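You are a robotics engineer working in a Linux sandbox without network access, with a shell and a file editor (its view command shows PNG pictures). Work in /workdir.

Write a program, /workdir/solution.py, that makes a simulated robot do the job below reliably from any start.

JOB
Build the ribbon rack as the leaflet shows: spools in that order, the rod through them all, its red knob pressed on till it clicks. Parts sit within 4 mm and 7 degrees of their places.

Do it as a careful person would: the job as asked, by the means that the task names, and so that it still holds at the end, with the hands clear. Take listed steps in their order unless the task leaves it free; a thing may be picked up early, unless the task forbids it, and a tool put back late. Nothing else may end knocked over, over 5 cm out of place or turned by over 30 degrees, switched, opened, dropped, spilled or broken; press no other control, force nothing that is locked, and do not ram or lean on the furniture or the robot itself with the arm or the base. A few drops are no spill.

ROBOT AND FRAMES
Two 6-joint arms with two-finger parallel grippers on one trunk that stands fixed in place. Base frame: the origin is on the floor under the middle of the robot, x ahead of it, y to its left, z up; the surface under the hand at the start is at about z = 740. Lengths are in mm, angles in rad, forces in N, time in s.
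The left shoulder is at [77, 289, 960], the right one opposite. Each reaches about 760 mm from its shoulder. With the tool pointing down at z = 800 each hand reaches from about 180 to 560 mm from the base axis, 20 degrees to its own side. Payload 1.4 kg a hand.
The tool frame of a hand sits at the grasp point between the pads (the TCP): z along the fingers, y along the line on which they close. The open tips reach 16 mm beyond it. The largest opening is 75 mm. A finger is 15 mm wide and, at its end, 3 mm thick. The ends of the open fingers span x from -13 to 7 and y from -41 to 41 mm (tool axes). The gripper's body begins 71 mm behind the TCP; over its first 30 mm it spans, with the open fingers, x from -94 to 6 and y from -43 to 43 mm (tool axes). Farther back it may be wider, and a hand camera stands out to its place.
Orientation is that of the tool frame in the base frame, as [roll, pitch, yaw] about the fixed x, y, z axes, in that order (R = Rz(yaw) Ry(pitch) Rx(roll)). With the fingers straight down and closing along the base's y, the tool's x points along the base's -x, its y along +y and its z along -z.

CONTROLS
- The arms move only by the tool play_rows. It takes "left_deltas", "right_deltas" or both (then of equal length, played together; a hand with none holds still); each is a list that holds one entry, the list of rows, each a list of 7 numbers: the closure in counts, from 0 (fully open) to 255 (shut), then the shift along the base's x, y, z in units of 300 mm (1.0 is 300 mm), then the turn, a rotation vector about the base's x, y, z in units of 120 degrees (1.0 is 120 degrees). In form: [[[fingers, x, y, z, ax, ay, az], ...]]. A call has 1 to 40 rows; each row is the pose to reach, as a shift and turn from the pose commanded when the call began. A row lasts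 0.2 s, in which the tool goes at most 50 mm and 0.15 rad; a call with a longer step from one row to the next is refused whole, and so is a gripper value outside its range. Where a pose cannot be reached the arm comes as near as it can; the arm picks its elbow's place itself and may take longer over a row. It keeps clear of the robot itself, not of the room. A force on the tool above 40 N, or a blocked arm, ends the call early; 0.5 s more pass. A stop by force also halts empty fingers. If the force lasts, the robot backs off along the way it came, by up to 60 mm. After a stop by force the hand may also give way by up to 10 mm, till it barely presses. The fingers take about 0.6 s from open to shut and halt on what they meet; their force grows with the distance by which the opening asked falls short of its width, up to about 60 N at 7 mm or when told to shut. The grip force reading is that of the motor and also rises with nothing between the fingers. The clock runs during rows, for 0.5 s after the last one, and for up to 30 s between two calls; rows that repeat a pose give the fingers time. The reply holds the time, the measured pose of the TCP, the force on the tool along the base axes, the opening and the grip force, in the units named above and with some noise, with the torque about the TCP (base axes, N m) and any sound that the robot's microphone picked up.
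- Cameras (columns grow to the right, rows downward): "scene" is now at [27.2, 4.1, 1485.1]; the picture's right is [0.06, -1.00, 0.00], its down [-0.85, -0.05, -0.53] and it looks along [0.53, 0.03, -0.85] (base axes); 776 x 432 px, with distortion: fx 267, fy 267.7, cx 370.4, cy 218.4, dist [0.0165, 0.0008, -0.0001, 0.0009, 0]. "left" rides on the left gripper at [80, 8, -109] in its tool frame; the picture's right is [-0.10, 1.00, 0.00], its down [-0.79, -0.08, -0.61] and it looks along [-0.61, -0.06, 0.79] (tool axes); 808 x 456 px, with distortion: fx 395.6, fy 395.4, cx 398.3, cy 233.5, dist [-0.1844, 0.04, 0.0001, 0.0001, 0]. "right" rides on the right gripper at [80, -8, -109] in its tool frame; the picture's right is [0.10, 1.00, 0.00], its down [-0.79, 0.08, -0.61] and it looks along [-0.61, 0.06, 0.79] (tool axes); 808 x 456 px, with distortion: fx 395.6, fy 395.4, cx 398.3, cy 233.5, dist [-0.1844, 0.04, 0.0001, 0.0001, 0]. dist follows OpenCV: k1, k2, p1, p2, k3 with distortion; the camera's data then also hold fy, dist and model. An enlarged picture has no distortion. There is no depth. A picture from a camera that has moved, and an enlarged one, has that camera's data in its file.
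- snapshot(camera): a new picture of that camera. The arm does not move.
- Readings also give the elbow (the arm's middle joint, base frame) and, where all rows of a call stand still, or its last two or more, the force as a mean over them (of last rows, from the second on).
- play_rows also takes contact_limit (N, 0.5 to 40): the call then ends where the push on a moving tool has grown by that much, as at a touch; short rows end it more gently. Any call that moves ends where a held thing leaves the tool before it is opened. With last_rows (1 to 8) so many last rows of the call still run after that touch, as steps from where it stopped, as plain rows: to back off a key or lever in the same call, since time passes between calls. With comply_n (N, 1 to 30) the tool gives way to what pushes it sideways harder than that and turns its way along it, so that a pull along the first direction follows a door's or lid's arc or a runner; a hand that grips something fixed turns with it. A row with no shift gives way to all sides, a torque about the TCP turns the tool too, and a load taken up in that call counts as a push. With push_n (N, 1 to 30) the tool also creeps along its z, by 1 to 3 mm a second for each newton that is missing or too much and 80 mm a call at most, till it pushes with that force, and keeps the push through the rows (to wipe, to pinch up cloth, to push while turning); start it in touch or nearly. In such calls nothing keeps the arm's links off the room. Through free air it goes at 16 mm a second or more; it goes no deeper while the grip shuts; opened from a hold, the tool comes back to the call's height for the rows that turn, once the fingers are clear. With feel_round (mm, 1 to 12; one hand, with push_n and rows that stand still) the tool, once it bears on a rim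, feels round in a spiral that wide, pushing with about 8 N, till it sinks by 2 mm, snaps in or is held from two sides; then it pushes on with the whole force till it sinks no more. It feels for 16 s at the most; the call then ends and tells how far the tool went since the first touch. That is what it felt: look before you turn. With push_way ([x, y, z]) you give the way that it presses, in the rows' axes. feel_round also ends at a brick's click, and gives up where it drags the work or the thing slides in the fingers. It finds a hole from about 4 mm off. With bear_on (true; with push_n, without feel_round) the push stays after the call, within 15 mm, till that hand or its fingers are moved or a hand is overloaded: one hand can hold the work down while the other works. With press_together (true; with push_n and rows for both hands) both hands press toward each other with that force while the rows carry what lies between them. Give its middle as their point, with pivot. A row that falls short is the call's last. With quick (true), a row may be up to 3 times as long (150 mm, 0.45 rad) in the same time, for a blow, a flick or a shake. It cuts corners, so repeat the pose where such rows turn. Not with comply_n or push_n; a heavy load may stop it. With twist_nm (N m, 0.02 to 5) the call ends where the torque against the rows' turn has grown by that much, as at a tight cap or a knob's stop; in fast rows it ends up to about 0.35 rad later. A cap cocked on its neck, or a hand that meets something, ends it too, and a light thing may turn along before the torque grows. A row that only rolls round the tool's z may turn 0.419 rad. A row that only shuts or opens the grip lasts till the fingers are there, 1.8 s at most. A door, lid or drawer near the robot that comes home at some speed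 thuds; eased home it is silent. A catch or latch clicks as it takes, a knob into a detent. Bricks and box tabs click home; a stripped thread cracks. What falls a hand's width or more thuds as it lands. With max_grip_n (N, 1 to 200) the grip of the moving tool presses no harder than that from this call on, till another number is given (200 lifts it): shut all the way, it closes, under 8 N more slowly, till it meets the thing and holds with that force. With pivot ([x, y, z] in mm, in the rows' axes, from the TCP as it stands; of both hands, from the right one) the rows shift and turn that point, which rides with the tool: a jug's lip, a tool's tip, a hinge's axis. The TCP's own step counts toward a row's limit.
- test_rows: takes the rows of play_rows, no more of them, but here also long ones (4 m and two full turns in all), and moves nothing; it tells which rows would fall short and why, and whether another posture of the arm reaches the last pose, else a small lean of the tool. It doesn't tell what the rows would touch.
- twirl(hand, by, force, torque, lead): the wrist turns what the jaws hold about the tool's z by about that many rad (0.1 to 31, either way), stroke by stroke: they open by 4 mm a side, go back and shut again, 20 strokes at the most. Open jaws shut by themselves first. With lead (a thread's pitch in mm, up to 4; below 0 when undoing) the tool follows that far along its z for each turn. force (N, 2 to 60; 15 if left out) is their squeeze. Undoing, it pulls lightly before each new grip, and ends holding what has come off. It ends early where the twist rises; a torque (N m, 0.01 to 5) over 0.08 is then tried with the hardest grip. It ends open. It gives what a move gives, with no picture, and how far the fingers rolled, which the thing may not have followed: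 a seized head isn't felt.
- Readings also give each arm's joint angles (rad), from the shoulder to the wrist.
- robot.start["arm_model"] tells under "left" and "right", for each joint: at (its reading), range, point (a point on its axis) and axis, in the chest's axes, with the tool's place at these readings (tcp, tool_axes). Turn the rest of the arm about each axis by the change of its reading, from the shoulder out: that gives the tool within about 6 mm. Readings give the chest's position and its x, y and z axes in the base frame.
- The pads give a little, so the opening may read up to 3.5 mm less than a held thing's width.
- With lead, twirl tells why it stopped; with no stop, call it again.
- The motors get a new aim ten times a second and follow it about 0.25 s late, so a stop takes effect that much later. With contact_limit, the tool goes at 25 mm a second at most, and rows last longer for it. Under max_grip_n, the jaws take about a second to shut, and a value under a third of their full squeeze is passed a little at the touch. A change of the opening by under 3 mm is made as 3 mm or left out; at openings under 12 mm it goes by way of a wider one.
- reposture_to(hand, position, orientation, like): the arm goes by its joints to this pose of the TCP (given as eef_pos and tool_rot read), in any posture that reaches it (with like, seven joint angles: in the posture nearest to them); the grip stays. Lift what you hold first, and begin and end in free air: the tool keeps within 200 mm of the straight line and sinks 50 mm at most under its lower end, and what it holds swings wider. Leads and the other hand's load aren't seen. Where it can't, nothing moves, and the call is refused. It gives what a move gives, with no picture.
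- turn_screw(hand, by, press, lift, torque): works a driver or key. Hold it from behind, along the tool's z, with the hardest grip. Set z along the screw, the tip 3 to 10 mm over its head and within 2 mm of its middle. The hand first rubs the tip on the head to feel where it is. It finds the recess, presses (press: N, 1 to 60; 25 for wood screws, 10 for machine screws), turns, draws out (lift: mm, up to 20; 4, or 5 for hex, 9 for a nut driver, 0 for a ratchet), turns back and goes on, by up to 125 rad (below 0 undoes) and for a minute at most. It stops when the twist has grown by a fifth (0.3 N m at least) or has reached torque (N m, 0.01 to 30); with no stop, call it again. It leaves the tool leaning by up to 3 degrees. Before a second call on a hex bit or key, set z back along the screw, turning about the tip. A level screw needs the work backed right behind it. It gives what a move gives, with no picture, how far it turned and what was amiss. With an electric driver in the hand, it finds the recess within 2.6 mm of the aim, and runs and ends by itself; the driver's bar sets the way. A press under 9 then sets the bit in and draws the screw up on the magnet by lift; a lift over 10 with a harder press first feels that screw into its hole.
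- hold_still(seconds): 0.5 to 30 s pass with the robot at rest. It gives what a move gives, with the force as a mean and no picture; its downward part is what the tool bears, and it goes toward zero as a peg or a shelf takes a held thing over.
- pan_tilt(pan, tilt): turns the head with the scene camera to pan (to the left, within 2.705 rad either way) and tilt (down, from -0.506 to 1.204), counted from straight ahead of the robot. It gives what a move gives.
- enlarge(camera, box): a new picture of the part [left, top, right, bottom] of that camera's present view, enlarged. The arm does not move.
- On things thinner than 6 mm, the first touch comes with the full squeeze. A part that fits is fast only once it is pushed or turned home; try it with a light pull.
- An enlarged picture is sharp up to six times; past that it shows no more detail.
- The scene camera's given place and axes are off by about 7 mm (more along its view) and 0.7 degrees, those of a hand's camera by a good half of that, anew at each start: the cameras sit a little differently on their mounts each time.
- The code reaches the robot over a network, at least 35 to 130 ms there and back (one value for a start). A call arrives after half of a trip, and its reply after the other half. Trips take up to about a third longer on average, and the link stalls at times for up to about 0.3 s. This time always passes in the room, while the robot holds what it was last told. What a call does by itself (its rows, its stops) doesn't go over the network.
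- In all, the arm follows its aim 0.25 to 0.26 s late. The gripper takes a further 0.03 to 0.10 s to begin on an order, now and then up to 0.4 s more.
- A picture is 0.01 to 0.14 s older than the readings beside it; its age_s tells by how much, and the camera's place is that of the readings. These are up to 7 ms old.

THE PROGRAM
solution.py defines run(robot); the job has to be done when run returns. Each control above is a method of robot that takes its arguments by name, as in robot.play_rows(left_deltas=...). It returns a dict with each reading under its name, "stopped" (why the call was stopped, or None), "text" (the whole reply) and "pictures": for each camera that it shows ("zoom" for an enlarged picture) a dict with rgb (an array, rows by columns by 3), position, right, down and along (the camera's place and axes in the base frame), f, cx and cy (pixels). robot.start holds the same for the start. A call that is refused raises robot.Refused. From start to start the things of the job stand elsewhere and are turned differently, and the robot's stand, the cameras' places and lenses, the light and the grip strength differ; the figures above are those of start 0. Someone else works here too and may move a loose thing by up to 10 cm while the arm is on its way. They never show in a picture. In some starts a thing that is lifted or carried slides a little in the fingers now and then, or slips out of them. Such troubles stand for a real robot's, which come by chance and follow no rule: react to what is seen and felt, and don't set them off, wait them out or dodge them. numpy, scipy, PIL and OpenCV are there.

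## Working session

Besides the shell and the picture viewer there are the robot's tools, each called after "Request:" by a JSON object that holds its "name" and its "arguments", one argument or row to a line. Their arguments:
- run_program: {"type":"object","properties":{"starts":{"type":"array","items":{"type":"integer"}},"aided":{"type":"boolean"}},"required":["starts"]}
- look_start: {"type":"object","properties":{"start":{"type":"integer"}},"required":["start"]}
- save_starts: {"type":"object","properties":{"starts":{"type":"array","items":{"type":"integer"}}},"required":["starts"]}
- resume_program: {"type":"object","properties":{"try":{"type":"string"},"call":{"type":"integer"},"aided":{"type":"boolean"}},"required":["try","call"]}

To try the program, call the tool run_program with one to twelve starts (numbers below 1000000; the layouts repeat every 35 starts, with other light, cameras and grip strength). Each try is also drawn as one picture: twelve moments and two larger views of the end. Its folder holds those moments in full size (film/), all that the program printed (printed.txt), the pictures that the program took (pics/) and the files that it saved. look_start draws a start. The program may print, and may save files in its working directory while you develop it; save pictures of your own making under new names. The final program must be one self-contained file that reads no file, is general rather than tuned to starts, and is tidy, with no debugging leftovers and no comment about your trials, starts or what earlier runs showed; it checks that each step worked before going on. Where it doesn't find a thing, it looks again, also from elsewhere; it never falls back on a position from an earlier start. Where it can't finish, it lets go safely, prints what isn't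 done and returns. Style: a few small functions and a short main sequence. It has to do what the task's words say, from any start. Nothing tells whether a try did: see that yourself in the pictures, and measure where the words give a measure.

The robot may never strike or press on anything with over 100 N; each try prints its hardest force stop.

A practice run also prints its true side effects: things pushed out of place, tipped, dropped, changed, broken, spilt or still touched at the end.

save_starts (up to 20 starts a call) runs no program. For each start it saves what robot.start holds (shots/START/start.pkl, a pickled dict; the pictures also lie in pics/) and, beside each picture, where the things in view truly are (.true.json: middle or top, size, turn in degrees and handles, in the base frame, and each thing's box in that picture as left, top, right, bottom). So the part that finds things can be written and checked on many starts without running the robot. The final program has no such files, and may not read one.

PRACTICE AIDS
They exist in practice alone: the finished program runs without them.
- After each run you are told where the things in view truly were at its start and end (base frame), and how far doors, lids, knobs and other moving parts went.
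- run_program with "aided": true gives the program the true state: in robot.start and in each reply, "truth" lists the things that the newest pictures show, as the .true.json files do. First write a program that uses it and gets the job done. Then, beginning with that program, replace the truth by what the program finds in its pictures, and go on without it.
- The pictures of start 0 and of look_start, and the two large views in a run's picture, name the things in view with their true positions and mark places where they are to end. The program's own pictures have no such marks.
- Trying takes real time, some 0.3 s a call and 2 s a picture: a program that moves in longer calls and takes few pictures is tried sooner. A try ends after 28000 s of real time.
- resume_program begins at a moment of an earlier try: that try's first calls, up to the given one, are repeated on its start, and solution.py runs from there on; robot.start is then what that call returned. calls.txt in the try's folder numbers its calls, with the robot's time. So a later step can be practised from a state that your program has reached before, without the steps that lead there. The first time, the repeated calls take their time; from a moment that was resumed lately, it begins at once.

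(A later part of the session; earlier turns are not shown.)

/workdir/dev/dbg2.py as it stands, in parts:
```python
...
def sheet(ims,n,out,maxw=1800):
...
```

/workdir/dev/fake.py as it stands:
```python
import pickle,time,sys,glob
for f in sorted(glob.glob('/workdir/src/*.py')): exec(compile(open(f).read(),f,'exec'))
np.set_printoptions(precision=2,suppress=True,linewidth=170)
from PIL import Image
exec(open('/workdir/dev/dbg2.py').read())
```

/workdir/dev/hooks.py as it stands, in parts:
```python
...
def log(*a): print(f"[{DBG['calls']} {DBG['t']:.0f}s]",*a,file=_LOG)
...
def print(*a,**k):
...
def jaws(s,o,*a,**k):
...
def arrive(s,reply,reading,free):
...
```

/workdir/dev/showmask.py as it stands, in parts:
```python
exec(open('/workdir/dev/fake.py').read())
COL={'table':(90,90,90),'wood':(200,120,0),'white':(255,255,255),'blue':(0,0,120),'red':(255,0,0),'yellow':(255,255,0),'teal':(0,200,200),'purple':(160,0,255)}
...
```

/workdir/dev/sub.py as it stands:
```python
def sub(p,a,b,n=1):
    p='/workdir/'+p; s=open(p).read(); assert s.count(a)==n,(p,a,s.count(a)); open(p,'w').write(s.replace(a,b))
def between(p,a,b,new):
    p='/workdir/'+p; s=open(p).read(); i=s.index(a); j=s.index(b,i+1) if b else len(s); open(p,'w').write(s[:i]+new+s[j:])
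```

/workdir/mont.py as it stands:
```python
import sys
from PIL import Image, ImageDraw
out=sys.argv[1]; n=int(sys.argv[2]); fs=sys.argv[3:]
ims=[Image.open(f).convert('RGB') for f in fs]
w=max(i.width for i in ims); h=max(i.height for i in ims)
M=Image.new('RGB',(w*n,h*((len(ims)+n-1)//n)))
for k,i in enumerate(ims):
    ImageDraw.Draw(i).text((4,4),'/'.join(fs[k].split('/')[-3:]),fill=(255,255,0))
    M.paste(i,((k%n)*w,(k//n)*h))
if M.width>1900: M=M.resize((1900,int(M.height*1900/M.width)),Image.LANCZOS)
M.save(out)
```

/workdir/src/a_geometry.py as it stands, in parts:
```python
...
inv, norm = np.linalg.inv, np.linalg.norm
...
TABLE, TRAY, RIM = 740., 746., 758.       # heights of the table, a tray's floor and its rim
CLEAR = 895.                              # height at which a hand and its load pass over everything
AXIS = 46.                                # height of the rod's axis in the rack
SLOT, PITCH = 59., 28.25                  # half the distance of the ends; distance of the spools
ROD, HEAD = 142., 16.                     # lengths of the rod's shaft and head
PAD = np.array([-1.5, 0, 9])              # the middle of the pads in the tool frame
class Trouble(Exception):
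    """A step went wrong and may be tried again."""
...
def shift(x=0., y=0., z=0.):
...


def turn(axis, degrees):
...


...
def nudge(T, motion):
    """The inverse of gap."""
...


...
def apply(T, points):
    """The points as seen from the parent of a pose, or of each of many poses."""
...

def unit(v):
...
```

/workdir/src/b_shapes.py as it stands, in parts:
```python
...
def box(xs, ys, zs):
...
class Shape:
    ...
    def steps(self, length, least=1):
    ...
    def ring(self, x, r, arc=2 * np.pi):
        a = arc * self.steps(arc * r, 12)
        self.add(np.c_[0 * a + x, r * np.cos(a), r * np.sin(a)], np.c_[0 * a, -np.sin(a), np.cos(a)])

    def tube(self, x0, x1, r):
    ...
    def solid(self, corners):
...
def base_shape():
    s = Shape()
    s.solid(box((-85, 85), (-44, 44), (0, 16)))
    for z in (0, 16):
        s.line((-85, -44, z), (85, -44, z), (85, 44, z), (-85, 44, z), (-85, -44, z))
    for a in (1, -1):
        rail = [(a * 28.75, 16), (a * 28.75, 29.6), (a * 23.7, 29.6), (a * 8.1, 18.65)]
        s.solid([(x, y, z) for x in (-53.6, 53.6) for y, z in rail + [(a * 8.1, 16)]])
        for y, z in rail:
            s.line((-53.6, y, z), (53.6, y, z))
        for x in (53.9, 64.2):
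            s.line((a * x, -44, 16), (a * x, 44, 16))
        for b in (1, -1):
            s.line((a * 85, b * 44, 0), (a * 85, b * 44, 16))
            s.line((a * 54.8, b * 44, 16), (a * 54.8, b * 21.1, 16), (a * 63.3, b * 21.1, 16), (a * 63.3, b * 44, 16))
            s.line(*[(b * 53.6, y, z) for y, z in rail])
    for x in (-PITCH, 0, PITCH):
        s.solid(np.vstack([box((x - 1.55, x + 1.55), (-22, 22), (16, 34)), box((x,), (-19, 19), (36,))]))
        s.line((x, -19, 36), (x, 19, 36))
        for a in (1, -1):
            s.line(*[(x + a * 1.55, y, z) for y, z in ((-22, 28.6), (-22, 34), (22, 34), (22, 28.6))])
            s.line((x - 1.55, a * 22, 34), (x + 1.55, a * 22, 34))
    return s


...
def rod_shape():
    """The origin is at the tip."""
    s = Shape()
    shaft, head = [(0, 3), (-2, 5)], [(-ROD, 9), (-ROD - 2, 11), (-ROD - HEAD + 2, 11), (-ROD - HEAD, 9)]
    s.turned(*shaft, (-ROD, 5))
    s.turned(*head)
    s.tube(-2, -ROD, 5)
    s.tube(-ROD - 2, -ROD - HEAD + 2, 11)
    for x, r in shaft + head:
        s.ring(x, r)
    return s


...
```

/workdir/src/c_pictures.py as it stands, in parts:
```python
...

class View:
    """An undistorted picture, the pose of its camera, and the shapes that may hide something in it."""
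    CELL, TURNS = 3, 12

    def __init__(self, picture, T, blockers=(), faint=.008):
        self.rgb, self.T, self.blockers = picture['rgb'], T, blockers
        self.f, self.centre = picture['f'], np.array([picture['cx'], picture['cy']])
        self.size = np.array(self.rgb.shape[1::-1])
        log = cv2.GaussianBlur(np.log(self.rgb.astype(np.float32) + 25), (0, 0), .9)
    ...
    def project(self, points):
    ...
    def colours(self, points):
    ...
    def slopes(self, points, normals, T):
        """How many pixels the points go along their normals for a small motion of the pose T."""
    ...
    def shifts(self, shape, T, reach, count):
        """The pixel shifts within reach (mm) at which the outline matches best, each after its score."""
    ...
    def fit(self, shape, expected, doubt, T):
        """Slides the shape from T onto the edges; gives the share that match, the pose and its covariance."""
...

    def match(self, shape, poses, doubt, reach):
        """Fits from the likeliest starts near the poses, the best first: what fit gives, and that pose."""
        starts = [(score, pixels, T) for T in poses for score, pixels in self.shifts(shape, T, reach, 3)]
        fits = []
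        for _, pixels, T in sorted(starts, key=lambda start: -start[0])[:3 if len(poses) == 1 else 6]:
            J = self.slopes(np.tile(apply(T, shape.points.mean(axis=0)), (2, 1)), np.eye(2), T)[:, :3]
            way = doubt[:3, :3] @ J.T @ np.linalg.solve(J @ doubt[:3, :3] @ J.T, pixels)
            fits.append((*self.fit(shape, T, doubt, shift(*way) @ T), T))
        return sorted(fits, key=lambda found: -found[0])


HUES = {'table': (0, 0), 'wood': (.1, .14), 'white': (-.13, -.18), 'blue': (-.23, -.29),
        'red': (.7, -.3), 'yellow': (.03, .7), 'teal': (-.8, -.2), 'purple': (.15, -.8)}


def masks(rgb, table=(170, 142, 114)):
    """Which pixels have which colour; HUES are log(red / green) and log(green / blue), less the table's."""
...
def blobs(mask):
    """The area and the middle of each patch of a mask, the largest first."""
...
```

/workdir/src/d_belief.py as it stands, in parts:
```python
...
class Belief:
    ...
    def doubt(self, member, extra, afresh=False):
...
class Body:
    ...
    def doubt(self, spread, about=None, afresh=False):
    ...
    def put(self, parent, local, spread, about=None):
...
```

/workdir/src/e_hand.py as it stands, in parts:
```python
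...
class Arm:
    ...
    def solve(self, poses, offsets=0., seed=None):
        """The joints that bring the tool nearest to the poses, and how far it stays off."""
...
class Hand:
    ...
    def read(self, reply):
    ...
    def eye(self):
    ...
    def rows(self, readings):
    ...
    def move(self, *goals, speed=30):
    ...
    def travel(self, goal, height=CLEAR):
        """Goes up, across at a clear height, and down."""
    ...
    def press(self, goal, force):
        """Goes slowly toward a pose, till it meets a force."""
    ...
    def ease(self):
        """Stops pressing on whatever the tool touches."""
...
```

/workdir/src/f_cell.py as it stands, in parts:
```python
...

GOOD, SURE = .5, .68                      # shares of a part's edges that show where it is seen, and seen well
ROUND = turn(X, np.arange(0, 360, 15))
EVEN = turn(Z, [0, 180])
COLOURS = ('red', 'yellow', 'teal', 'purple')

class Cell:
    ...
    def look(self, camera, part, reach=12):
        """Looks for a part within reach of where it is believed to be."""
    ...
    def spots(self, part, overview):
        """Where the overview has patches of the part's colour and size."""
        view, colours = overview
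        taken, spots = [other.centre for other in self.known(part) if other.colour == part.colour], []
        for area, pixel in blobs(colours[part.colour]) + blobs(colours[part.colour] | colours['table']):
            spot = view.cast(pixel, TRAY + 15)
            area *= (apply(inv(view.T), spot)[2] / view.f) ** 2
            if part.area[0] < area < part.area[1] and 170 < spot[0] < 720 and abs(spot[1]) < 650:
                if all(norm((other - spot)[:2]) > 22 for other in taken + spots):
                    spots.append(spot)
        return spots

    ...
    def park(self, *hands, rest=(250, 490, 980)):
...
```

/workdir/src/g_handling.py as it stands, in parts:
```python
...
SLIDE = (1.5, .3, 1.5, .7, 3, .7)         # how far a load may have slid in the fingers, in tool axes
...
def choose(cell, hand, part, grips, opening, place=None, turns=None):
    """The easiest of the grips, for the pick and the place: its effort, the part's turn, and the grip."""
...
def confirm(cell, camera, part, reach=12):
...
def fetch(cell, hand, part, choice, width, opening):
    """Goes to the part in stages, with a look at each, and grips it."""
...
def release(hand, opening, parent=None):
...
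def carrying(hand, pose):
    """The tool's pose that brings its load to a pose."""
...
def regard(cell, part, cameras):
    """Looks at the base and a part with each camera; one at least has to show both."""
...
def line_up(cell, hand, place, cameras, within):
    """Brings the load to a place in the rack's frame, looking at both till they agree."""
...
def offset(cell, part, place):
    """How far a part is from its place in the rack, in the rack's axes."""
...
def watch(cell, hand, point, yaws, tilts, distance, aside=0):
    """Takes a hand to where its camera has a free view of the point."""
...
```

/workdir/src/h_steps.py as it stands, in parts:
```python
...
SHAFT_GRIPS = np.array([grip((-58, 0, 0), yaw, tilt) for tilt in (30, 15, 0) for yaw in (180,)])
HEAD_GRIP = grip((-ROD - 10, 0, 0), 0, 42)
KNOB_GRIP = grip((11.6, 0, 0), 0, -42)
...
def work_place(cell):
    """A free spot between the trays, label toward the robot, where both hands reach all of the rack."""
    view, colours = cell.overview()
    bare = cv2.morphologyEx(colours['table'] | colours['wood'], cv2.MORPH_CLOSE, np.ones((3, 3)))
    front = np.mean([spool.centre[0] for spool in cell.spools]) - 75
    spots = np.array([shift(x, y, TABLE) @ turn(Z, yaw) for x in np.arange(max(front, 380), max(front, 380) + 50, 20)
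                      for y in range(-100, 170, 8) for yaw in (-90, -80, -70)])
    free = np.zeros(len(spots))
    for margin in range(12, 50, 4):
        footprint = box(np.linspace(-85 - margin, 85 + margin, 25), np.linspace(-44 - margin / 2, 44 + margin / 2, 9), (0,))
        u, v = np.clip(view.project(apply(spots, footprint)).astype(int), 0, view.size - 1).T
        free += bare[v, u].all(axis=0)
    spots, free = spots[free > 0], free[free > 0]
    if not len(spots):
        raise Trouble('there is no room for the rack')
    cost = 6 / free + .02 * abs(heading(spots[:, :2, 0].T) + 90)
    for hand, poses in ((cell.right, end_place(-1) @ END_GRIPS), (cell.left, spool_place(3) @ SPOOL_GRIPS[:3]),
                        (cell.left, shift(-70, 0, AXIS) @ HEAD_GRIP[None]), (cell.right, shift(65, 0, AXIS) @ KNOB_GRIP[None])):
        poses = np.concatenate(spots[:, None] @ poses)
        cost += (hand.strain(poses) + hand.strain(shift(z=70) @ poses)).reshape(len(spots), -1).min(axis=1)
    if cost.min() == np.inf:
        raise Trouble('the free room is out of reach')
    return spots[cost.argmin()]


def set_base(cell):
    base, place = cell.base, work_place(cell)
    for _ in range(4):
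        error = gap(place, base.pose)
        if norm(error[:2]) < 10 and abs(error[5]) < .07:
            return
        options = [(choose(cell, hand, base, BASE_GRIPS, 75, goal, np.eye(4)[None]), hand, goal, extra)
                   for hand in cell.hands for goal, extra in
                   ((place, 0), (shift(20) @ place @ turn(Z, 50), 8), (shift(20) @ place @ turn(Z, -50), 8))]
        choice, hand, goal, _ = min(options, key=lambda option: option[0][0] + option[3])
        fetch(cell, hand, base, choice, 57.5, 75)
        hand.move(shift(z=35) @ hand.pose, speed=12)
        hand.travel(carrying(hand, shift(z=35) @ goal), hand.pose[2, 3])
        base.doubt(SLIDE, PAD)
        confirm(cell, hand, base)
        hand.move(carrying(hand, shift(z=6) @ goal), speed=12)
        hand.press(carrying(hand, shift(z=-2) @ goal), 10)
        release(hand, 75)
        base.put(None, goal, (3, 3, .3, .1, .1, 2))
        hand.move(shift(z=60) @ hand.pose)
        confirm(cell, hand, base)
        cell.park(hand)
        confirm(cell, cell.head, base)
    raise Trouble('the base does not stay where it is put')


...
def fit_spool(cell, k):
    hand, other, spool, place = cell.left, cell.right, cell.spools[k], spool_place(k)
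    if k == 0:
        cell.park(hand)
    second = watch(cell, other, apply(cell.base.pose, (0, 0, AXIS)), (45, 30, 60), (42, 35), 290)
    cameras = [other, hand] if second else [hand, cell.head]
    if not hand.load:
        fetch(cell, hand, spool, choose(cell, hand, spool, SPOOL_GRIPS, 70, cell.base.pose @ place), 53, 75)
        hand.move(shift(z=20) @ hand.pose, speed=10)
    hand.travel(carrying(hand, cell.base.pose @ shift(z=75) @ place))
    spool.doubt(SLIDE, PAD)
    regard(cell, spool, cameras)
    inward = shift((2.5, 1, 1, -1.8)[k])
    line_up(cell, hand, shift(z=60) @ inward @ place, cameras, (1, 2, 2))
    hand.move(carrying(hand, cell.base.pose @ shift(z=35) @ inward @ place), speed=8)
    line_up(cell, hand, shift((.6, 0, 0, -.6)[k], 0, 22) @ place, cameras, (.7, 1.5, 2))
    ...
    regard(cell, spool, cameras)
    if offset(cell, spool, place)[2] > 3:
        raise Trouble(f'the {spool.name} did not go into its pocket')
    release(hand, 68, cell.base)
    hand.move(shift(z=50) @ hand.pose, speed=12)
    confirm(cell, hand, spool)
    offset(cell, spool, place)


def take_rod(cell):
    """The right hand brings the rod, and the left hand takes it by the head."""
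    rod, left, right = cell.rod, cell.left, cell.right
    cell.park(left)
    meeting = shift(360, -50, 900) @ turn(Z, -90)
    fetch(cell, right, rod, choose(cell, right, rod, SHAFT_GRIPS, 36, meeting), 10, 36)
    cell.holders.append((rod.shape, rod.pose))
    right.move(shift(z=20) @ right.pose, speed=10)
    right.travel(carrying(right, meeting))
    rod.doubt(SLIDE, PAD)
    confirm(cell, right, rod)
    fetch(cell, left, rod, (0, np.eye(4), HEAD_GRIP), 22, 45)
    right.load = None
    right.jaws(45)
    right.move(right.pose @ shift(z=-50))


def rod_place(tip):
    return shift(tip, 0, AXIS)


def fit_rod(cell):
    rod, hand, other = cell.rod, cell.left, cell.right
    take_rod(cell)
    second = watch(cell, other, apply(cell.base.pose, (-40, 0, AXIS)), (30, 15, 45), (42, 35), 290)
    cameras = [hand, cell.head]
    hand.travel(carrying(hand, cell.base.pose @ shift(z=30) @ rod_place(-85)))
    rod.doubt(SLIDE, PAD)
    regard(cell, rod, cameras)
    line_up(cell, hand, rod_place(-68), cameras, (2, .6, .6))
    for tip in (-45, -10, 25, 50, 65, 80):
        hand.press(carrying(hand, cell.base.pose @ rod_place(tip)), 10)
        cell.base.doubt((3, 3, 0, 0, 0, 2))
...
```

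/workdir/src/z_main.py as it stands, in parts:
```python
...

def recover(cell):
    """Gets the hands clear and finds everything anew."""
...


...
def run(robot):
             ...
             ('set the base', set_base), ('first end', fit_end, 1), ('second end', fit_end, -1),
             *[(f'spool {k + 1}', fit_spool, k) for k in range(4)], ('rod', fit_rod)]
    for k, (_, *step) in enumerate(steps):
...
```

Request:
{"name": "run_program", "arguments": {
  "starts": [4]
}}

```text
start 4: the program ran to its end; ended at 64 s after 55 calls; force stops 0; side effects: none; picture: runs/021_start4/film.png
truly, at the start (base frame, mm): ribbon rack base middle [452.0, 99.0, 759.0], turned 7.0 degrees; red ribbon spool middle [467.0, 321.0, 773.0], turned 0.0 degrees; yellow ribbon spool middle [336.0, 420.0, 773.0], turned 0.0 degrees; teal ribbon spool middle [466.0, 421.0, 773.0], turned 0.0 degrees; purple ribbon spool middle [337.0, 320.0, 773.0], turned 0.0 degrees; white rack end middle [477.0, -175.0, 781.0], turned -84.0 degrees; white rack end middle [483.0, -235.0, 781.0], turned -84.0 degrees; wooden ribbon rod middle [343.0, -244.0, 760.0], turned -81.0 degrees; red end knob middle [439.0, -299.0, 754.0], turned -84.0 degrees; ribbon rod tray middle [413.0, -237.0, 748.0], turned -84.0 degrees; ribbon spool tray middle [401.0, 370.0, 749.0], turned -90.0 degrees; roller handle middle [640.0, -161.0, 765.0], turned -90.0 degrees
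truly, at the end (base frame, mm): ribbon rack base middle [452.0, 99.0, 759.0], turned 7.0 degrees; red ribbon spool middle [467.0, 321.0, 773.0], turned 0.0 degrees; yellow ribbon spool middle [336.0, 420.0, 773.0], turned 0.0 degrees; teal ribbon spool middle [466.0, 421.0, 773.0], turned 0.0 degrees; purple ribbon spool middle [337.0, 320.0, 773.0], turned 0.0 degrees; white rack end middle [477.0, -175.0, 781.0], turned -84.0 degrees; white rack end middle [483.0, -235.0, 781.0], turned -84.0 degrees; wooden ribbon rod middle [343.0, -244.0, 760.0], turned -81.0 degrees; red end knob middle [439.0, -299.0, 754.0], turned -84.0 degrees; ribbon rod tray middle [413.0, -237.0, 748.0], turned -84.0 degrees; roller handle middle [640.0, -161.0, 765.0], turned -90.0 degrees; ribbon spool tray middle [401.0, 370.0, 749.0], turned -90.0 degrees
```

```bash
cd /workdir; R=runs/021_start4; tail -4 $R/log.txt; python3 mont.py /tmp/a.png 2 $R/tip.png $R/head.png $R/mid.png
```

```text
[45 49s]   = label_votes 0.059
[48 57s]  look 26 right rod ok 0.84 0.47 [-2.3  1.3 -2.6 -0.   0.3  0.4]
[51 60s]  look 27 right rod ok 0.87 0.31 [-0.3  2.4  0.3 -0.1  0.3  0.1]
[54 64s]  look 28 right rod ok 0.78 0.33 [-0.1 -1.3  0.7 -0.  -0.2 -0.3]
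```

View /tmp/a.png

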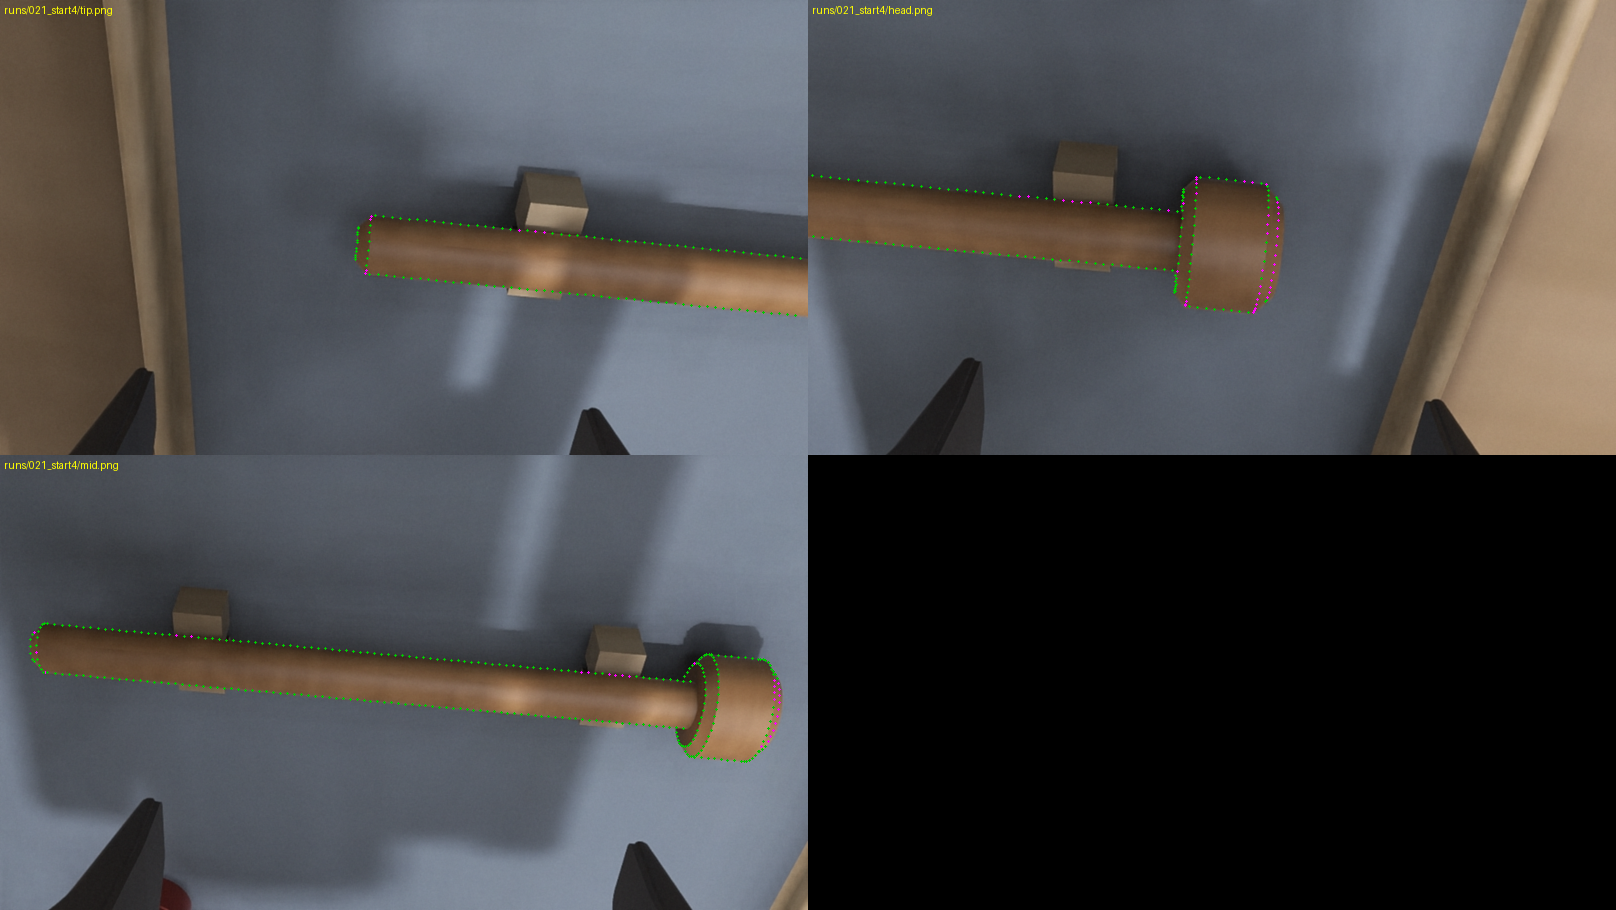

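```bash
cd /workdir; cat > /tmp/m.py <<'E'
exec(open('/workdir/dev/fake.py').read())
o=pickle.load(open('runs/021_start4/rod.pkl','rb')); ims=[]
for nm,x0 in (('tip',-10),('head',-148)):
    rgb,T,f,c,P=o[nm]; v=View(dict(rgb=rgb,f=f,cx=c[0],cy=c[1]),T)
    e=apply(inv(P),T[:3,3]); side=unit(np.cross(X,e*[0,1,1])); print(e)
    xs=x0+np.arange(-15,15,1/30); ys=np.arange(-13,13,1/30)
    G=xs[None,:,None]*X+ys[:,None,None]*side
    uv=v.project(apply(P,G.reshape(-1,3))).reshape(len(ys),len(xs),2).astype(np.float32)
    im=cv2.remap(rgb,uv[...,0],uv[...,1],cv2.INTER_CUBIC); im=np.clip(im*1.6,0,255).astype(np.uint8)
    for k in range(0,30,2):
        im[::6,k*30]=255; cv2.putText(im,str(x0-15+k),(k*30+2,14),0,.4,(255,255,0),1)
    for k in range(0,26,2):
        im[k*30,::6]=255; cv2.putText(im,str(k-13),(2,k*30-2),0,.4,(255,255,0),1)
    ims.append(im)
sheet(ims,2,'/tmp/a.png')
E
python3 /tmp/m.py
```

```text
[  2.09 -86.86 137.39]
[-138.95  -89.95  138.97]
```

View /tmp/a.png

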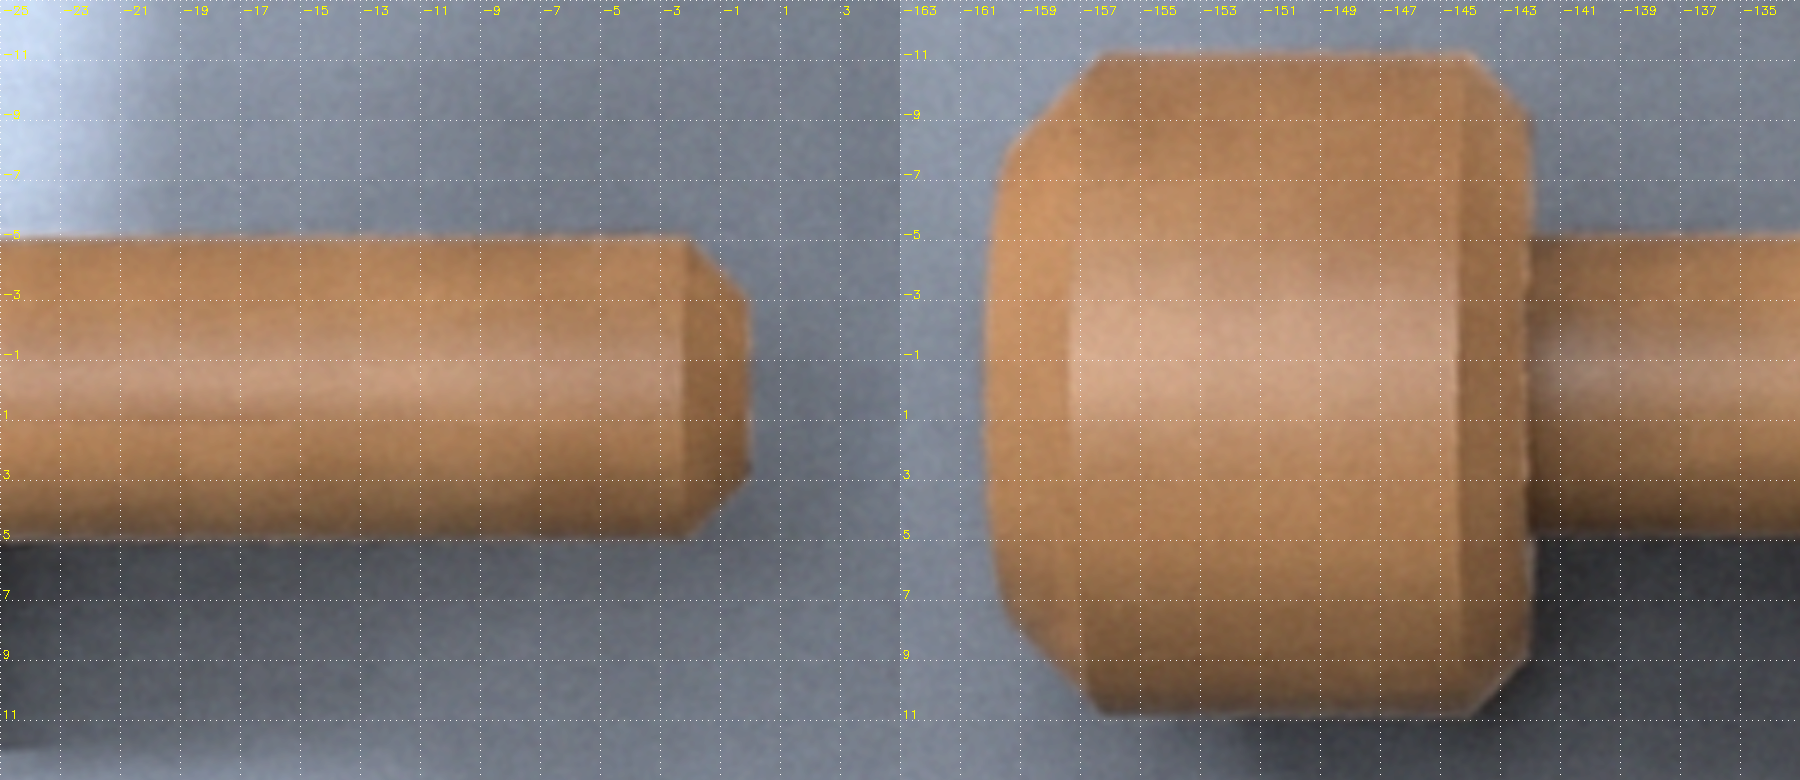

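```bash
cd /workdir; python3 - <<'E'
exec(open('dev/sub.py').read())
sub('src/a_geometry.py','ROD, HEAD = 142., 16. ','ROD, HEAD = 141., 17. ')
sub('src/a_geometry.py',"AXIS = 46.                                # height of the rod's axis in the rack","FEET, AXIS = 2., 46.                      # height of the base's feet, and of the rod's axis above them")
sub('src/b_shapes.py',"(-ROD - HEAD + 2, 11), (-ROD - HEAD, 9)]","(-ROD - HEAD + 3, 11), (-ROD - HEAD, 8)]")
sub('src/b_shapes.py',"s.tube(-ROD - 2, -ROD - HEAD + 2, 11)","s.tube(-ROD - 2, -ROD - HEAD + 3, 11)")
sub('src/b_shapes.py',"self.steps(arc * r, 12)","self.steps(arc * r, 28)")
sub('src/b_shapes.py',"    s.solid(box((-85, 85), (-44, 44), (0, 16)))\n","    s.solid(box((-85, 85), (-44, 44), (0, 16)))\n    s.solid(box((-70, 70), (-30, 30), (-FEET, 0)))\n")
sub('src/h_steps.py',"shift(x, y, TABLE) @","shift(x, y, TABLE + FEET) @")
sub('src/f_cell.py',"GOOD, SURE = .5, .68                      # shares of a part's edges that show where it is seen, and seen well\n","")
sub('src/c_pictures.py',"class View:","GOOD, SURE = .5, .68                      # shares of a part's edges that show where it is seen, and seen well\n\n\nclass View:")
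between('src/c_pictures.py','    def match(','HUES =','''    def match(self, shape, poses, doubt, reach):
        """Fits near any of the poses, the best first: what fit gives, and that pose."""
        def fits(guesses, count):
            starts = [(score, pixels, T, pose) for T, pose in guesses for score, pixels in self.shifts(shape, T, reach, 3)]
            for _, pixels, T, pose in sorted(starts, key=lambda start: -start[0])[:count]:
                J = self.slopes(np.tile(apply(T, shape.points.mean(axis=0)), (2, 1)), np.eye(2), T)[:, :3]
                way = doubt[:3, :3] @ J.T @ np.linalg.solve(J @ doubt[:3, :3] @ J.T, pixels)
                yield *self.fit(shape, pose, doubt, shift(*way) @ T), pose
        found = list(fits(zip(poses, poses), 3 if len(poses) == 1 else 6))
        if len(poses) == 1 and all(fit[0] < SURE for fit in found):
            errors = np.random.default_rng(0).multivariate_normal(np.zeros(6), 2 * doubt, 30, check_valid='ignore')
            found += fits([(nudge(poses[0], error), poses[0]) for error in errors], 4)
        return sorted(found, key=lambda fit: -fit[0])


''')
sub('src/f_cell.py',"""        for area, pixel in blobs(colours[part.colour]) + blobs(colours[part.colour] | colours['table']):""",
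"""        for area, pixel in blobs(colours[part.colour]) + (blobs(colours['wood'] | colours['table']) if part is self.rod else []):""")
between('src/h_steps.py',"    spool.doubt(SLIDE, PAD)\n    regard(cell, spool, cameras)\n    if offset(cell, spool, place)[2] > 3",None,'''    if offset(cell, spool, place)[2] > 3:
        raise Trouble(f'the {spool.name} did not go into its pocket')
    release(hand, 68, cell.base)
    spool.put(cell.base, place, (.5, .5, .5, 1, 1, 1))
    hand.move(shift(z=70) @ hand.pose, speed=12)
    regard(cell, spool, cameras)
    offset(cell, spool, place)


def take_rod(cell):
    """The right hand brings the rod, and the left hand takes it by the head."""
    rod, left, right = cell.rod, cell.left, cell.right
    cell.park(left)
    meeting = shift(340, -50, 900) @ turn(Z, -90)
    if not right.load:
        fetch(cell, right, rod, choose(cell, right, rod, SHAFT_GRIPS, 36, meeting), 10, 36)
        cell.holders.append((rod.shape, rod.pose))
        right.move(shift(z=20) @ right.pose, speed=10)
    right.travel(carrying(right, meeting))
    rod.doubt(SLIDE, PAD)
    cell.look(cell.head, rod)
    confirm(cell, right, rod)
    fetch(cell, left, rod, (0, np.eye(4), HEAD_GRIP), 22, 45)
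    right.load = None
    right.jaws(45)
    right.move(right.pose @ shift(z=-50))


def rod_place(tip):
    return shift(tip, 0, AXIS)


def fit_rod(cell):
    rod, hand, other = cell.rod, cell.left, cell.right
    if not hand.load:
        take_rod(cell)
    cell.park(other)
    hand.travel(carrying(hand, cell.base.pose @ shift(z=30) @ rod_place(-85)))
    second = watch(cell, other, apply(cell.base.pose, (-70, 0, AXIS)), (15, 30, 0, 45), (42, 35), 260)
    cameras = [cell.head, hand] + [other] * int(second)
    rod.doubt(SLIDE, PAD)
    regard(cell, rod, cameras)
    line_up(cell, hand, rod_place(-68), cameras, (2, .6, .6))
    for tip in (-45, -10, 25, 50, 65, 79):
        hand.press(carrying(hand, cell.base.pose @ rod_place(tip)), 10)
        cell.base.doubt((3, 3, 0, 0, 0, 2))
        rod.doubt(SLIDE, PAD)
        regard(cell, rod, cameras)
        offset(cell, rod, rod_place(tip))


def squeeze(cell, starts, way):
    """Aims both hands that far beyond their starts, toward each other along the rod."""
    along = cell.base.pose[:3, 0] * way
    readings = [hand.readings([shift(*sign * along) @ start], 1e3)[-1] for hand, start, sign in zip(cell.hands, starts, (1, -1))]
    reply = cell.robot.play_rows(**{hand.side + '_deltas': hand.rows([reading] * 3) for hand, reading in zip(cell.hands, readings)})
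    for hand, reading in zip(cell.hands, readings):
        hand.arrive(reply, reading, False)
    return reply


def fit_knob(cell):
    knob, hand, other = cell.knob, cell.right, cell.left
    if not hand.load:
        fetch(cell, hand, knob, choose(cell, hand, knob, KNOB_GRIP[None], 45), 22, 45)
        hand.move(shift(z=20) @ hand.pose, speed=10)
    hand.travel(carrying(hand, cell.base.pose @ shift(z=25) @ rod_place(100)))
    knob.doubt(SLIDE, PAD)
    cameras = [cell.head, hand]
    regard(cell, knob, cameras)
    line_up(cell, hand, rod_place(83), cameras, (2, .6, .6))
    hand.press(carrying(hand, cell.base.pose @ rod_place(73)), 8)
    starts = [hand.pose for hand in cell.hands]
    for way in range(2, 22, 2):
        reply = squeeze(cell, starts, way)
        log('squeeze', way, other.force, hand.force, offset(cell, knob, inv(cell.base.pose) @ cell.rod.pose)[:3])
        if reply['stopped'] or 'click' in str(reply.get('heard')):
            break
    for each in cell.hands:
        each.ease()
    knob.doubt(SLIDE, PAD)
    cell.base.doubt((3, 3, 0, 0, 0, 2))
    regard(cell, knob, cameras)
    offset(cell, knob, rod_place(64))
    for each in (hand, other):
        release(each, 45, cell.base)
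        each.move(each.pose @ shift(z=-50), speed=12)
    cell.park(*cell.hands)
    regard(cell, knob, [cell.head])
    offset(cell, knob, rod_place(64))
    regard(cell, cell.rod, [cell.head])
    offset(cell, cell.rod, rod_place(78))


''')
sub('src/z_main.py',"('rod', fit_rod)]","('rod', fit_rod), ('knob', fit_knob)]")
sub('src/z_main.py',"range(4):\n        try:","range(TRIES):\n        try:")
sub('src/z_main.py',"def recover(cell):","TRIES = 2\n\n\ndef recover(cell):")
E
./build.sh
```

```text
1307 solution.py
```

Request:
{"name": "run_program", "arguments": {
  "starts": [4]
}}

```text
start 4: the program ran to its end; ended at 511 s after 449 calls; force stops 0; side effects: rr rod is still touched; picture: runs/022_start4/film.png
truly, at the start (base frame, mm): ribbon rack base middle [452.0, 99.0, 759.0], turned 7.0 degrees; red ribbon spool middle [467.0, 321.0, 773.0], turned 0.0 degrees; yellow ribbon spool middle [336.0, 420.0, 773.0], turned 0.0 degrees; teal ribbon spool middle [466.0, 421.0, 773.0], turned 0.0 degrees; purple ribbon spool middle [337.0, 320.0, 773.0], turned 0.0 degrees; white rack end middle [477.0, -175.0, 781.0], turned -84.0 degrees; white rack end middle [483.0, -235.0, 781.0], turned -84.0 degrees; wooden ribbon rod middle [343.0, -244.0, 760.0], turned -81.0 degrees; red end knob middle [439.0, -299.0, 754.0], turned -84.0 degrees; ribbon rod tray middle [413.0, -237.0, 748.0], turned -84.0 degrees; ribbon spool tray middle [401.0, 370.0, 749.0], turned -90.0 degrees; roller handle middle [640.0, -161.0, 765.0], turned -90.0 degrees
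truly, at the end (base frame, mm): ribbon rack base middle [425.0, 18.0, 759.0], turned -80.0 degrees; red ribbon spool middle [386.0, 632.0, 752.0], turned -138.0 degrees; yellow ribbon spool middle [408.0, 590.0, 765.0], turned -139.0 degrees; teal ribbon spool middle [435.0, 511.0, 766.0], turned 180.0 degrees; purple ribbon spool middle [448.0, 459.0, 767.0], turned -148.0 degrees; white rack end middle [482.0, 444.0, 758.0], turned -65.0 degrees; white rack end middle [271.0, 490.0, 962.0], turned 18.0 degrees; wooden ribbon rod middle [313.0, 504.0, 933.0], turned -144.0 degrees; red end knob middle [439.0, -299.0, 754.0], turned -84.0 degrees; ribbon rod tray middle [413.0, -237.0, 748.0], turned -84.0 degrees; roller handle middle [640.0, -161.0, 765.0], turned -90.0 degrees; ribbon spool tray middle [401.0, 370.0, 749.0], turned -90.0 degrees
[434] Trouble: the knob is not where it was expected.
[449] Trouble: the knob is not where it was expected.
[449] Not done: knob.
```

```bash
cd /workdir; sed -n '/>> fit_rod/,$p' runs/022_start4/log.txt | grep -v tint | cut -c1-150 | head -150
```

```text
[327 373s] >> fit_rod
[327 373s] >> take_rod
[328 380s]   = choose ('right', 0.61, 'z', array([-1.,  5., -9.]), 'yaw', 96)
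[328 380s] >> fetch right rod  10 36
[332 386s]  look 162 right rod ok 0.85 0.31 [-5.3  3.6  2.1  0.8  0.3  0.3]
[334 387s]  look 163 right rod ok 0.84 0.55 [-0.2 -0.4  0.7 -0.  -0.2 -0.1]
[336 389s]  look 164 right rod ok 0.81 0.53 [ 0.7 -0.   0.9 -0.1 -0.1  0.1]
[338 392s]    grip right 8.6
[341 397s]  look 165 head rod ok 0.76 0.18 [ 0.6 -1.   0.2 -0.  -0.1 -0.1]
[342 397s]  look 166 right rod ok 0.77 0.32 [-0.8  0.2  1.2 -0.3  0.  -0.2]
[342 397s] >> fetch left rod  22 45
[346 406s]  look 167 left rod ok 0.74 0.08 [ 0.9  0.2 -2.9  0.   0.1  0.1]
[348 407s]  look 168 left rod ok 0.82 0.25 [ 0.4  0.3  1.  -0.1 -0.1  0.1]
[350 409s]  look 169 left rod ok 0.83 0.10 [ 1.4  1.   0.1 -0.1  0.2  0.2]
[352 410s]  look 170 left rod ok 0.85 -0.05 [-0.   0.1  0.4 -0.  -0.1  0. ]
[354 413s]    grip left 20.5
[361 429s]  look 171 head base FAIL 0.04 0.04 [-0. -0.  0. -0.  0.  0.]
[362 429s]  look 172 head rod FAIL 0.37 0.37 [ 1.1 -1.  -0.6  0.4 -0.1 -0.2]
[363 429s]  look 173 left base ok 0.82 0.41 [-0.8  2.8 -3.1  0.5  0.  -0.1]
[364 429s]  look 174 left rod ok 0.84 0.11 [-0.3  0.1  0.2 -0.  -0.  -0.1]
[365 429s]  look 175 right base ok 0.78 0.42 [ 3.5 -2.7  3.5 -0.1 -0.5 -0.3]
[366 429s]  look 176 right rod ok 0.82 0.82 [0.  0.2 0.3 0.1 0.  0. ]
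[367 434s]   = offset ('rod', array([ 2.5,  0.8,  2.3, -0. , -0.4, -0.1]))
[368 435s]   = offset ('rod', array([ 0.8, -1.2, -0.6, -0.1, -0.1, -0.2]))
[369 436s]   = offset ('rod', array([ 0.4, -0.2, -0.2, -0. , -0.1, -0.1]))
[370 436s]  look 177 head base FAIL 0.04 0.04 [-0.  -0.   0.1  0.   0.   0. ]
[371 436s]  look 178 head rod FAIL 0.08 0.08 [ 0.3  0.1  0.2  0.  -0.1 -0. ]
[372 436s]  look 179 left base ok 0.78 0.20 [-1.  -0.5 -0.5  0.   0.1 -0.1]
[373 436s]  look 180 left rod ok 0.84 0.84 [ 0.  0.  0. -0. -0.  0.]
[374 436s]  look 181 right base ok 0.77 0.77 [-0.1 -0.2 -0.1 -0.  -0.   0. ]
[375 436s]  look 182 right rod ok 0.86 0.86 [0.  0.2 0.1 0.  0.  0. ]
[375 436s]   = offset ('rod', array([-0. ,  0.8,  0.4,  0. , -0.1,  0. ]))
[376 440s]   = offset ('rod', array([-0.3, -0.5, -0.5, -0. , -0. , -0.1]))
[377 441s]   = offset ('rod', array([-0.3, -0.6, -0.5, -0. , -0. , -0.1]))
[378 442s]   = offset ('rod', array([ 0.1, -0.3,  0.4,  0. , -0.1, -0.1]))
[379 442s]  look 183 head base FAIL 0.04 0.04 [-0. -0.  0. -0.  0.  0.]
[380 442s]  look 184 head rod FAIL 0.04 0.04 [-0.1  0.  -0.  -0.   0.   0. ]
[381 442s]  look 185 left base ok 0.75 0.75 [-0.  -0.3  0.4 -0.  -0.1 -0.1]
[382 442s]  look 186 left rod ok 0.84 0.84 [ 0.  0.  0. -0. -0.  0.]
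[383 442s]  look 187 right base ok 0.77 0.77 [-0.  -0.1 -0.1 -0.  -0.   0. ]
[384 442s]  look 188 right rod ok 0.86 0.86 [ 0. -0.  0.  0.  0.  0.]
[384 442s]   = offset ('rod', array([-0.1, -0.2,  0.1, -0. , -0.1, -0. ]))
[385 447s]    call {'contact_limit': 10} F [[-0.2, 0.6, -0.1]]
[386 447s]  look 189 head base FAIL 0.05 0.05 [ 0.6 -8.   0.1 -0.  -0.   1.7]
[387 447s]  look 190 head rod FAIL 0.00 0.00 [-2.4  2.5 18.4  2.2  0.1  0.2]
[388 447s]  look 191 left base ok 0.81 0.27 [-0.3 -1.2  0.   0.  -0.  -0.1]
[389 447s]  look 192 left rod ok 0.78 0.13 [ 0.  -0.  -0.2  0.1  0.   0. ]
[390 447s]  look 193 right base ok 0.78 0.29 [ 0.2  1.1 -0.  -0.  -0.   0.1]
[391 447s]  look 194 right rod ok 0.90 0.90 [-0.   0.6  0.3 -0.  -0.   0. ]
[391 447s]   = offset ('rod', array([-1. ,  0.4, -0.1,  0. ,  0.1,  0.1]))
[392 454s]    call {'contact_limit': 10} F [[-0.9, 0.8, 0.1]]
[393 454s]  look 195 head base FAIL 0.06 0.05 [ 1.3 -7.2  0.  -0.   0.   1.4]
[394 454s]  look 196 head rod FAIL  
[395 454s]  look 197 left base ok 0.83 0.19 [ 0.3 -0.5  0.2 -0.  -0.  -0. ]
[396 454s]  look 198 left rod ok 0.79 0.32 [ 0.  -0.2  0.1 -0.  -0.   0. ]
[397 454s]  look 199 right base ok 0.78 0.44 [-0.3  0.4 -0.  -0.   0.   0.1]
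[398 454s]  look 200 right rod ok 0.89 0.89 [ 0.   0.2  0.   0.   0.  -0. ]
[398 454s]   = offset ('rod', array([-0.5,  0.5, -0.8,  0.1,  0.5,  0.2]))
[399 459s]    call {'contact_limit': 10} F [[-1.2, 1.0, 0.5]]
[400 459s]  look 201 head base FAIL 0.05 0.05 [ 0.7 -7.4  0.   0.   0.   1.7]
[401 459s]  look 202 head rod FAIL  
[402 459s]  look 203 left base ok 0.83 0.34 [-0.1 -0.9  0.4 -0.1  0.  -0.1]
[403 459s]  look 204 left rod ok 0.89 0.23 [-0.  -0.3  0.  -0.  -0.  -0. ]
[404 459s]  look 205 right base ok 0.80 0.80 [ 0.1  0.7 -0.   0.   0.   0.1]
[405 459s]  look 206 right rod ok 0.80 0.80 [ 0.3  0.1  0.2 -0.1 -0.   0.1]
[405 459s]   = offset ('rod', array([-1.3,  1.2, -0.5, -0.2,  0.1,  0.3]))
[406 465s]    call {'contact_limit': 10} F [[-1.9, 0.5, 1.1]]
[407 465s]  look 207 head base FAIL 0.07 0.06 [ 2.9  4.7 -0.  -0.  -0.  -0.6]
[408 465s]  look 208 head rod FAIL  
[409 465s]  look 209 left base ok 0.82 0.42 [ 0.4 -0.1  0.2 -0.  -0.   0.1]
[410 465s]  look 210 left rod ok 0.93 0.06 [ 0.  -0.1 -0.   0.   0.   0. ]
[411 465s]  look 211 right base ok 0.78 0.44 [-0.3  0.1 -0.   0.   0.  -0. ]
[412 465s]  look 212 right rod ok 0.81 0.81 [-0.   0.  -0.1  0.1  0.  -0. ]
[412 465s]   = offset ('rod', array([-0.4,  0.8, -0.8,  0.1,  0.2,  0.2]))
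[413 470s]    call {'contact_limit': 10} F [[-2.6, 3.0, 1.4]]
[414 470s]  look 213 head base FAIL 0.06 0.06 [ 1.7 -6.8  0.  -0.   0.   0.8]
[415 470s]  look 214 head rod FAIL 0.00 -0.30 [-0.  -1.7  4.  -1.4 -0.3 -0.2]
[416 470s]  look 215 left base ok 0.80 0.34 [ 0.1 -1.3  0.1 -0.1 -0.   0. ]
[417 470s]  look 216 left rod ok 0.88 -0.01 [-0.3 -0.1  2.9 -1.1 -0.2 -0.1]
[418 470s]  look 217 right base ok 0.75 0.43 [ 0.1  0.6  0.   0.   0.  -0. ]
[419 470s]  look 218 right rod ok 0.67 0.67 [-0.   0.  -0.1  0.1 -0.  -0. ]
[419 470s]   = offset ('rod', array([-4.3,  0.9,  0.3,  0.2, -0.3,  0.2]))
[420 475s]    call {'contact_limit': 10} F [[-0.1, 0.2, 0.0]]
[421 475s]  look 219 head base FAIL 0.06 0.06 [ 1.2 -8.5  0.  -0.   0.   1. ]
[422 475s]  look 220 head rod FAIL 0.02 0.00 [-0.   0.3 -0.8  0.3  0.1  0. ]
[423 475s]  look 221 left base ok 0.83 0.40 [ 0.1  0.1  0.3 -0.   0.  -0. ]
[424 475s]  look 222 left rod ok 0.89 0.08 [ 0.1  0.  -0.4  0.1  0.   0. ]
[425 475s]  look 223 right base ok 0.77 0.45 [-0.  -0.2  0.  -0.   0.   0. ]
[426 475s]  look 224 right rod ok 0.65 0.65 [ 0.1  0.  -0.1  0.   0.   0. ]
[426 475s]   = offset ('rod', array([-1.2,  0.8, -0.6,  0. ,  0.2,  0.3]))
[426 475s] >> fit_knob
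[426 475s]   = choose ('right', 0.92, 'z', array([ 6., -4., -7.]), 'yaw', -30)
[426 475s] >> fetch right knob  22 45
[430 484s]  look 225 right knob ok 0.85 0.23 [-2.7 -0.1  1.  -0.9 -0.3  0.1]
[432 486s]  look 226 right knob ok 0.76 0.12 [ 0.7  0.6  0.5 -0.  -0.2 -0.1]
[434 488s]  look 227 right knob FAIL 0.65 0.65 [-0.5 -0.6  0.2 -0.  -0.2 -0. ]
[434 488s] PRINT Trouble: the knob is not where it was expected.
[434 488s] >> recover
[435 489s]    call {'contact_limit': 40} F [[0.0, -1.1, -0.6]]
[436 490s]    call {'contact_limit': 40} F [[-0.4, -1.2, 0.9]]
[440 500s]  look 228 head base ok 0.85 0.85 [ 5.7 -0.2  0.6 -0.   0.1 -2.2]
[441 500s]  look 229 head knob ok 0.81 0.64 [ 4.5 -3.6 -1.5  0.6  0.7 -0. ]
[441 500s] >> fit_knob
[441 500s]   = choose ('right', 0.85, 'z', array([ 6., -4., -7.]), 'yaw', -30)
[441 500s] >> fetch right knob  22 45
[445 507s]  look 230 right knob ok 0.87 0.24 [-1.7 -1.2  0.4 -0.9 -0.4  0.1]
[447 509s]  look 231 right knob ok 0.74 0.13 [ 0.   0.5  0.2 -0.  -0.2 -0.1]
[449 511s]  look 232 right knob FAIL 0.63 0.63 [-0.1  1.1 -0.  -0.1 -0.1  0.2]
[449 511s] PRINT Trouble: the knob is not where it was expected.
[449 511s] PRINT Not done: knob.
[449 511s] offsets left [-1.   0.3 -0.2  2.1  0.7  1. ]
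[449 511s] offsets right [ 1.1  0.1  0.2 -0.3  0.9  1. ]
[449 511s] base [421.7  22.4 759.1] -79
[449 511s] red spool [414.1  63.8 787. ] -79
[449 511s] yellow spool [419.2  37.1 787.1] -79
[449 511s] teal spool [424.6   8.5 787.3] -79
[449 511s] purple spool [429.8 -19.  787. ] -79
[449 511s] end [432.7 -35.2 780.7] -79
[449 511s] end [410.8  80.9 781.3] -79
[449 511s] rod [302.1 509.5 935.1] 20
[449 511s] knob [ 439.2 -295.3  752.9] 36
```

```bash
cd /workdir; L=runs/022_start4/looks; python3 mont.py /tmp/a.png 2 $L/226.jpg $L/227.jpg $L/188.jpg $L/186.jpg $L/218.jpg $L/216.jpg; grep -B1 'right knob' runs/022_start4/log.txt | grep tint
```

```text
[430 484s]      tint red 0.91
[432 486s]      tint red 0.94
[434 488s]      tint red 0.18
[445 507s]      tint red 0.88
[447 509s]      tint red 0.91
[449 511s]      tint red 0.18
```

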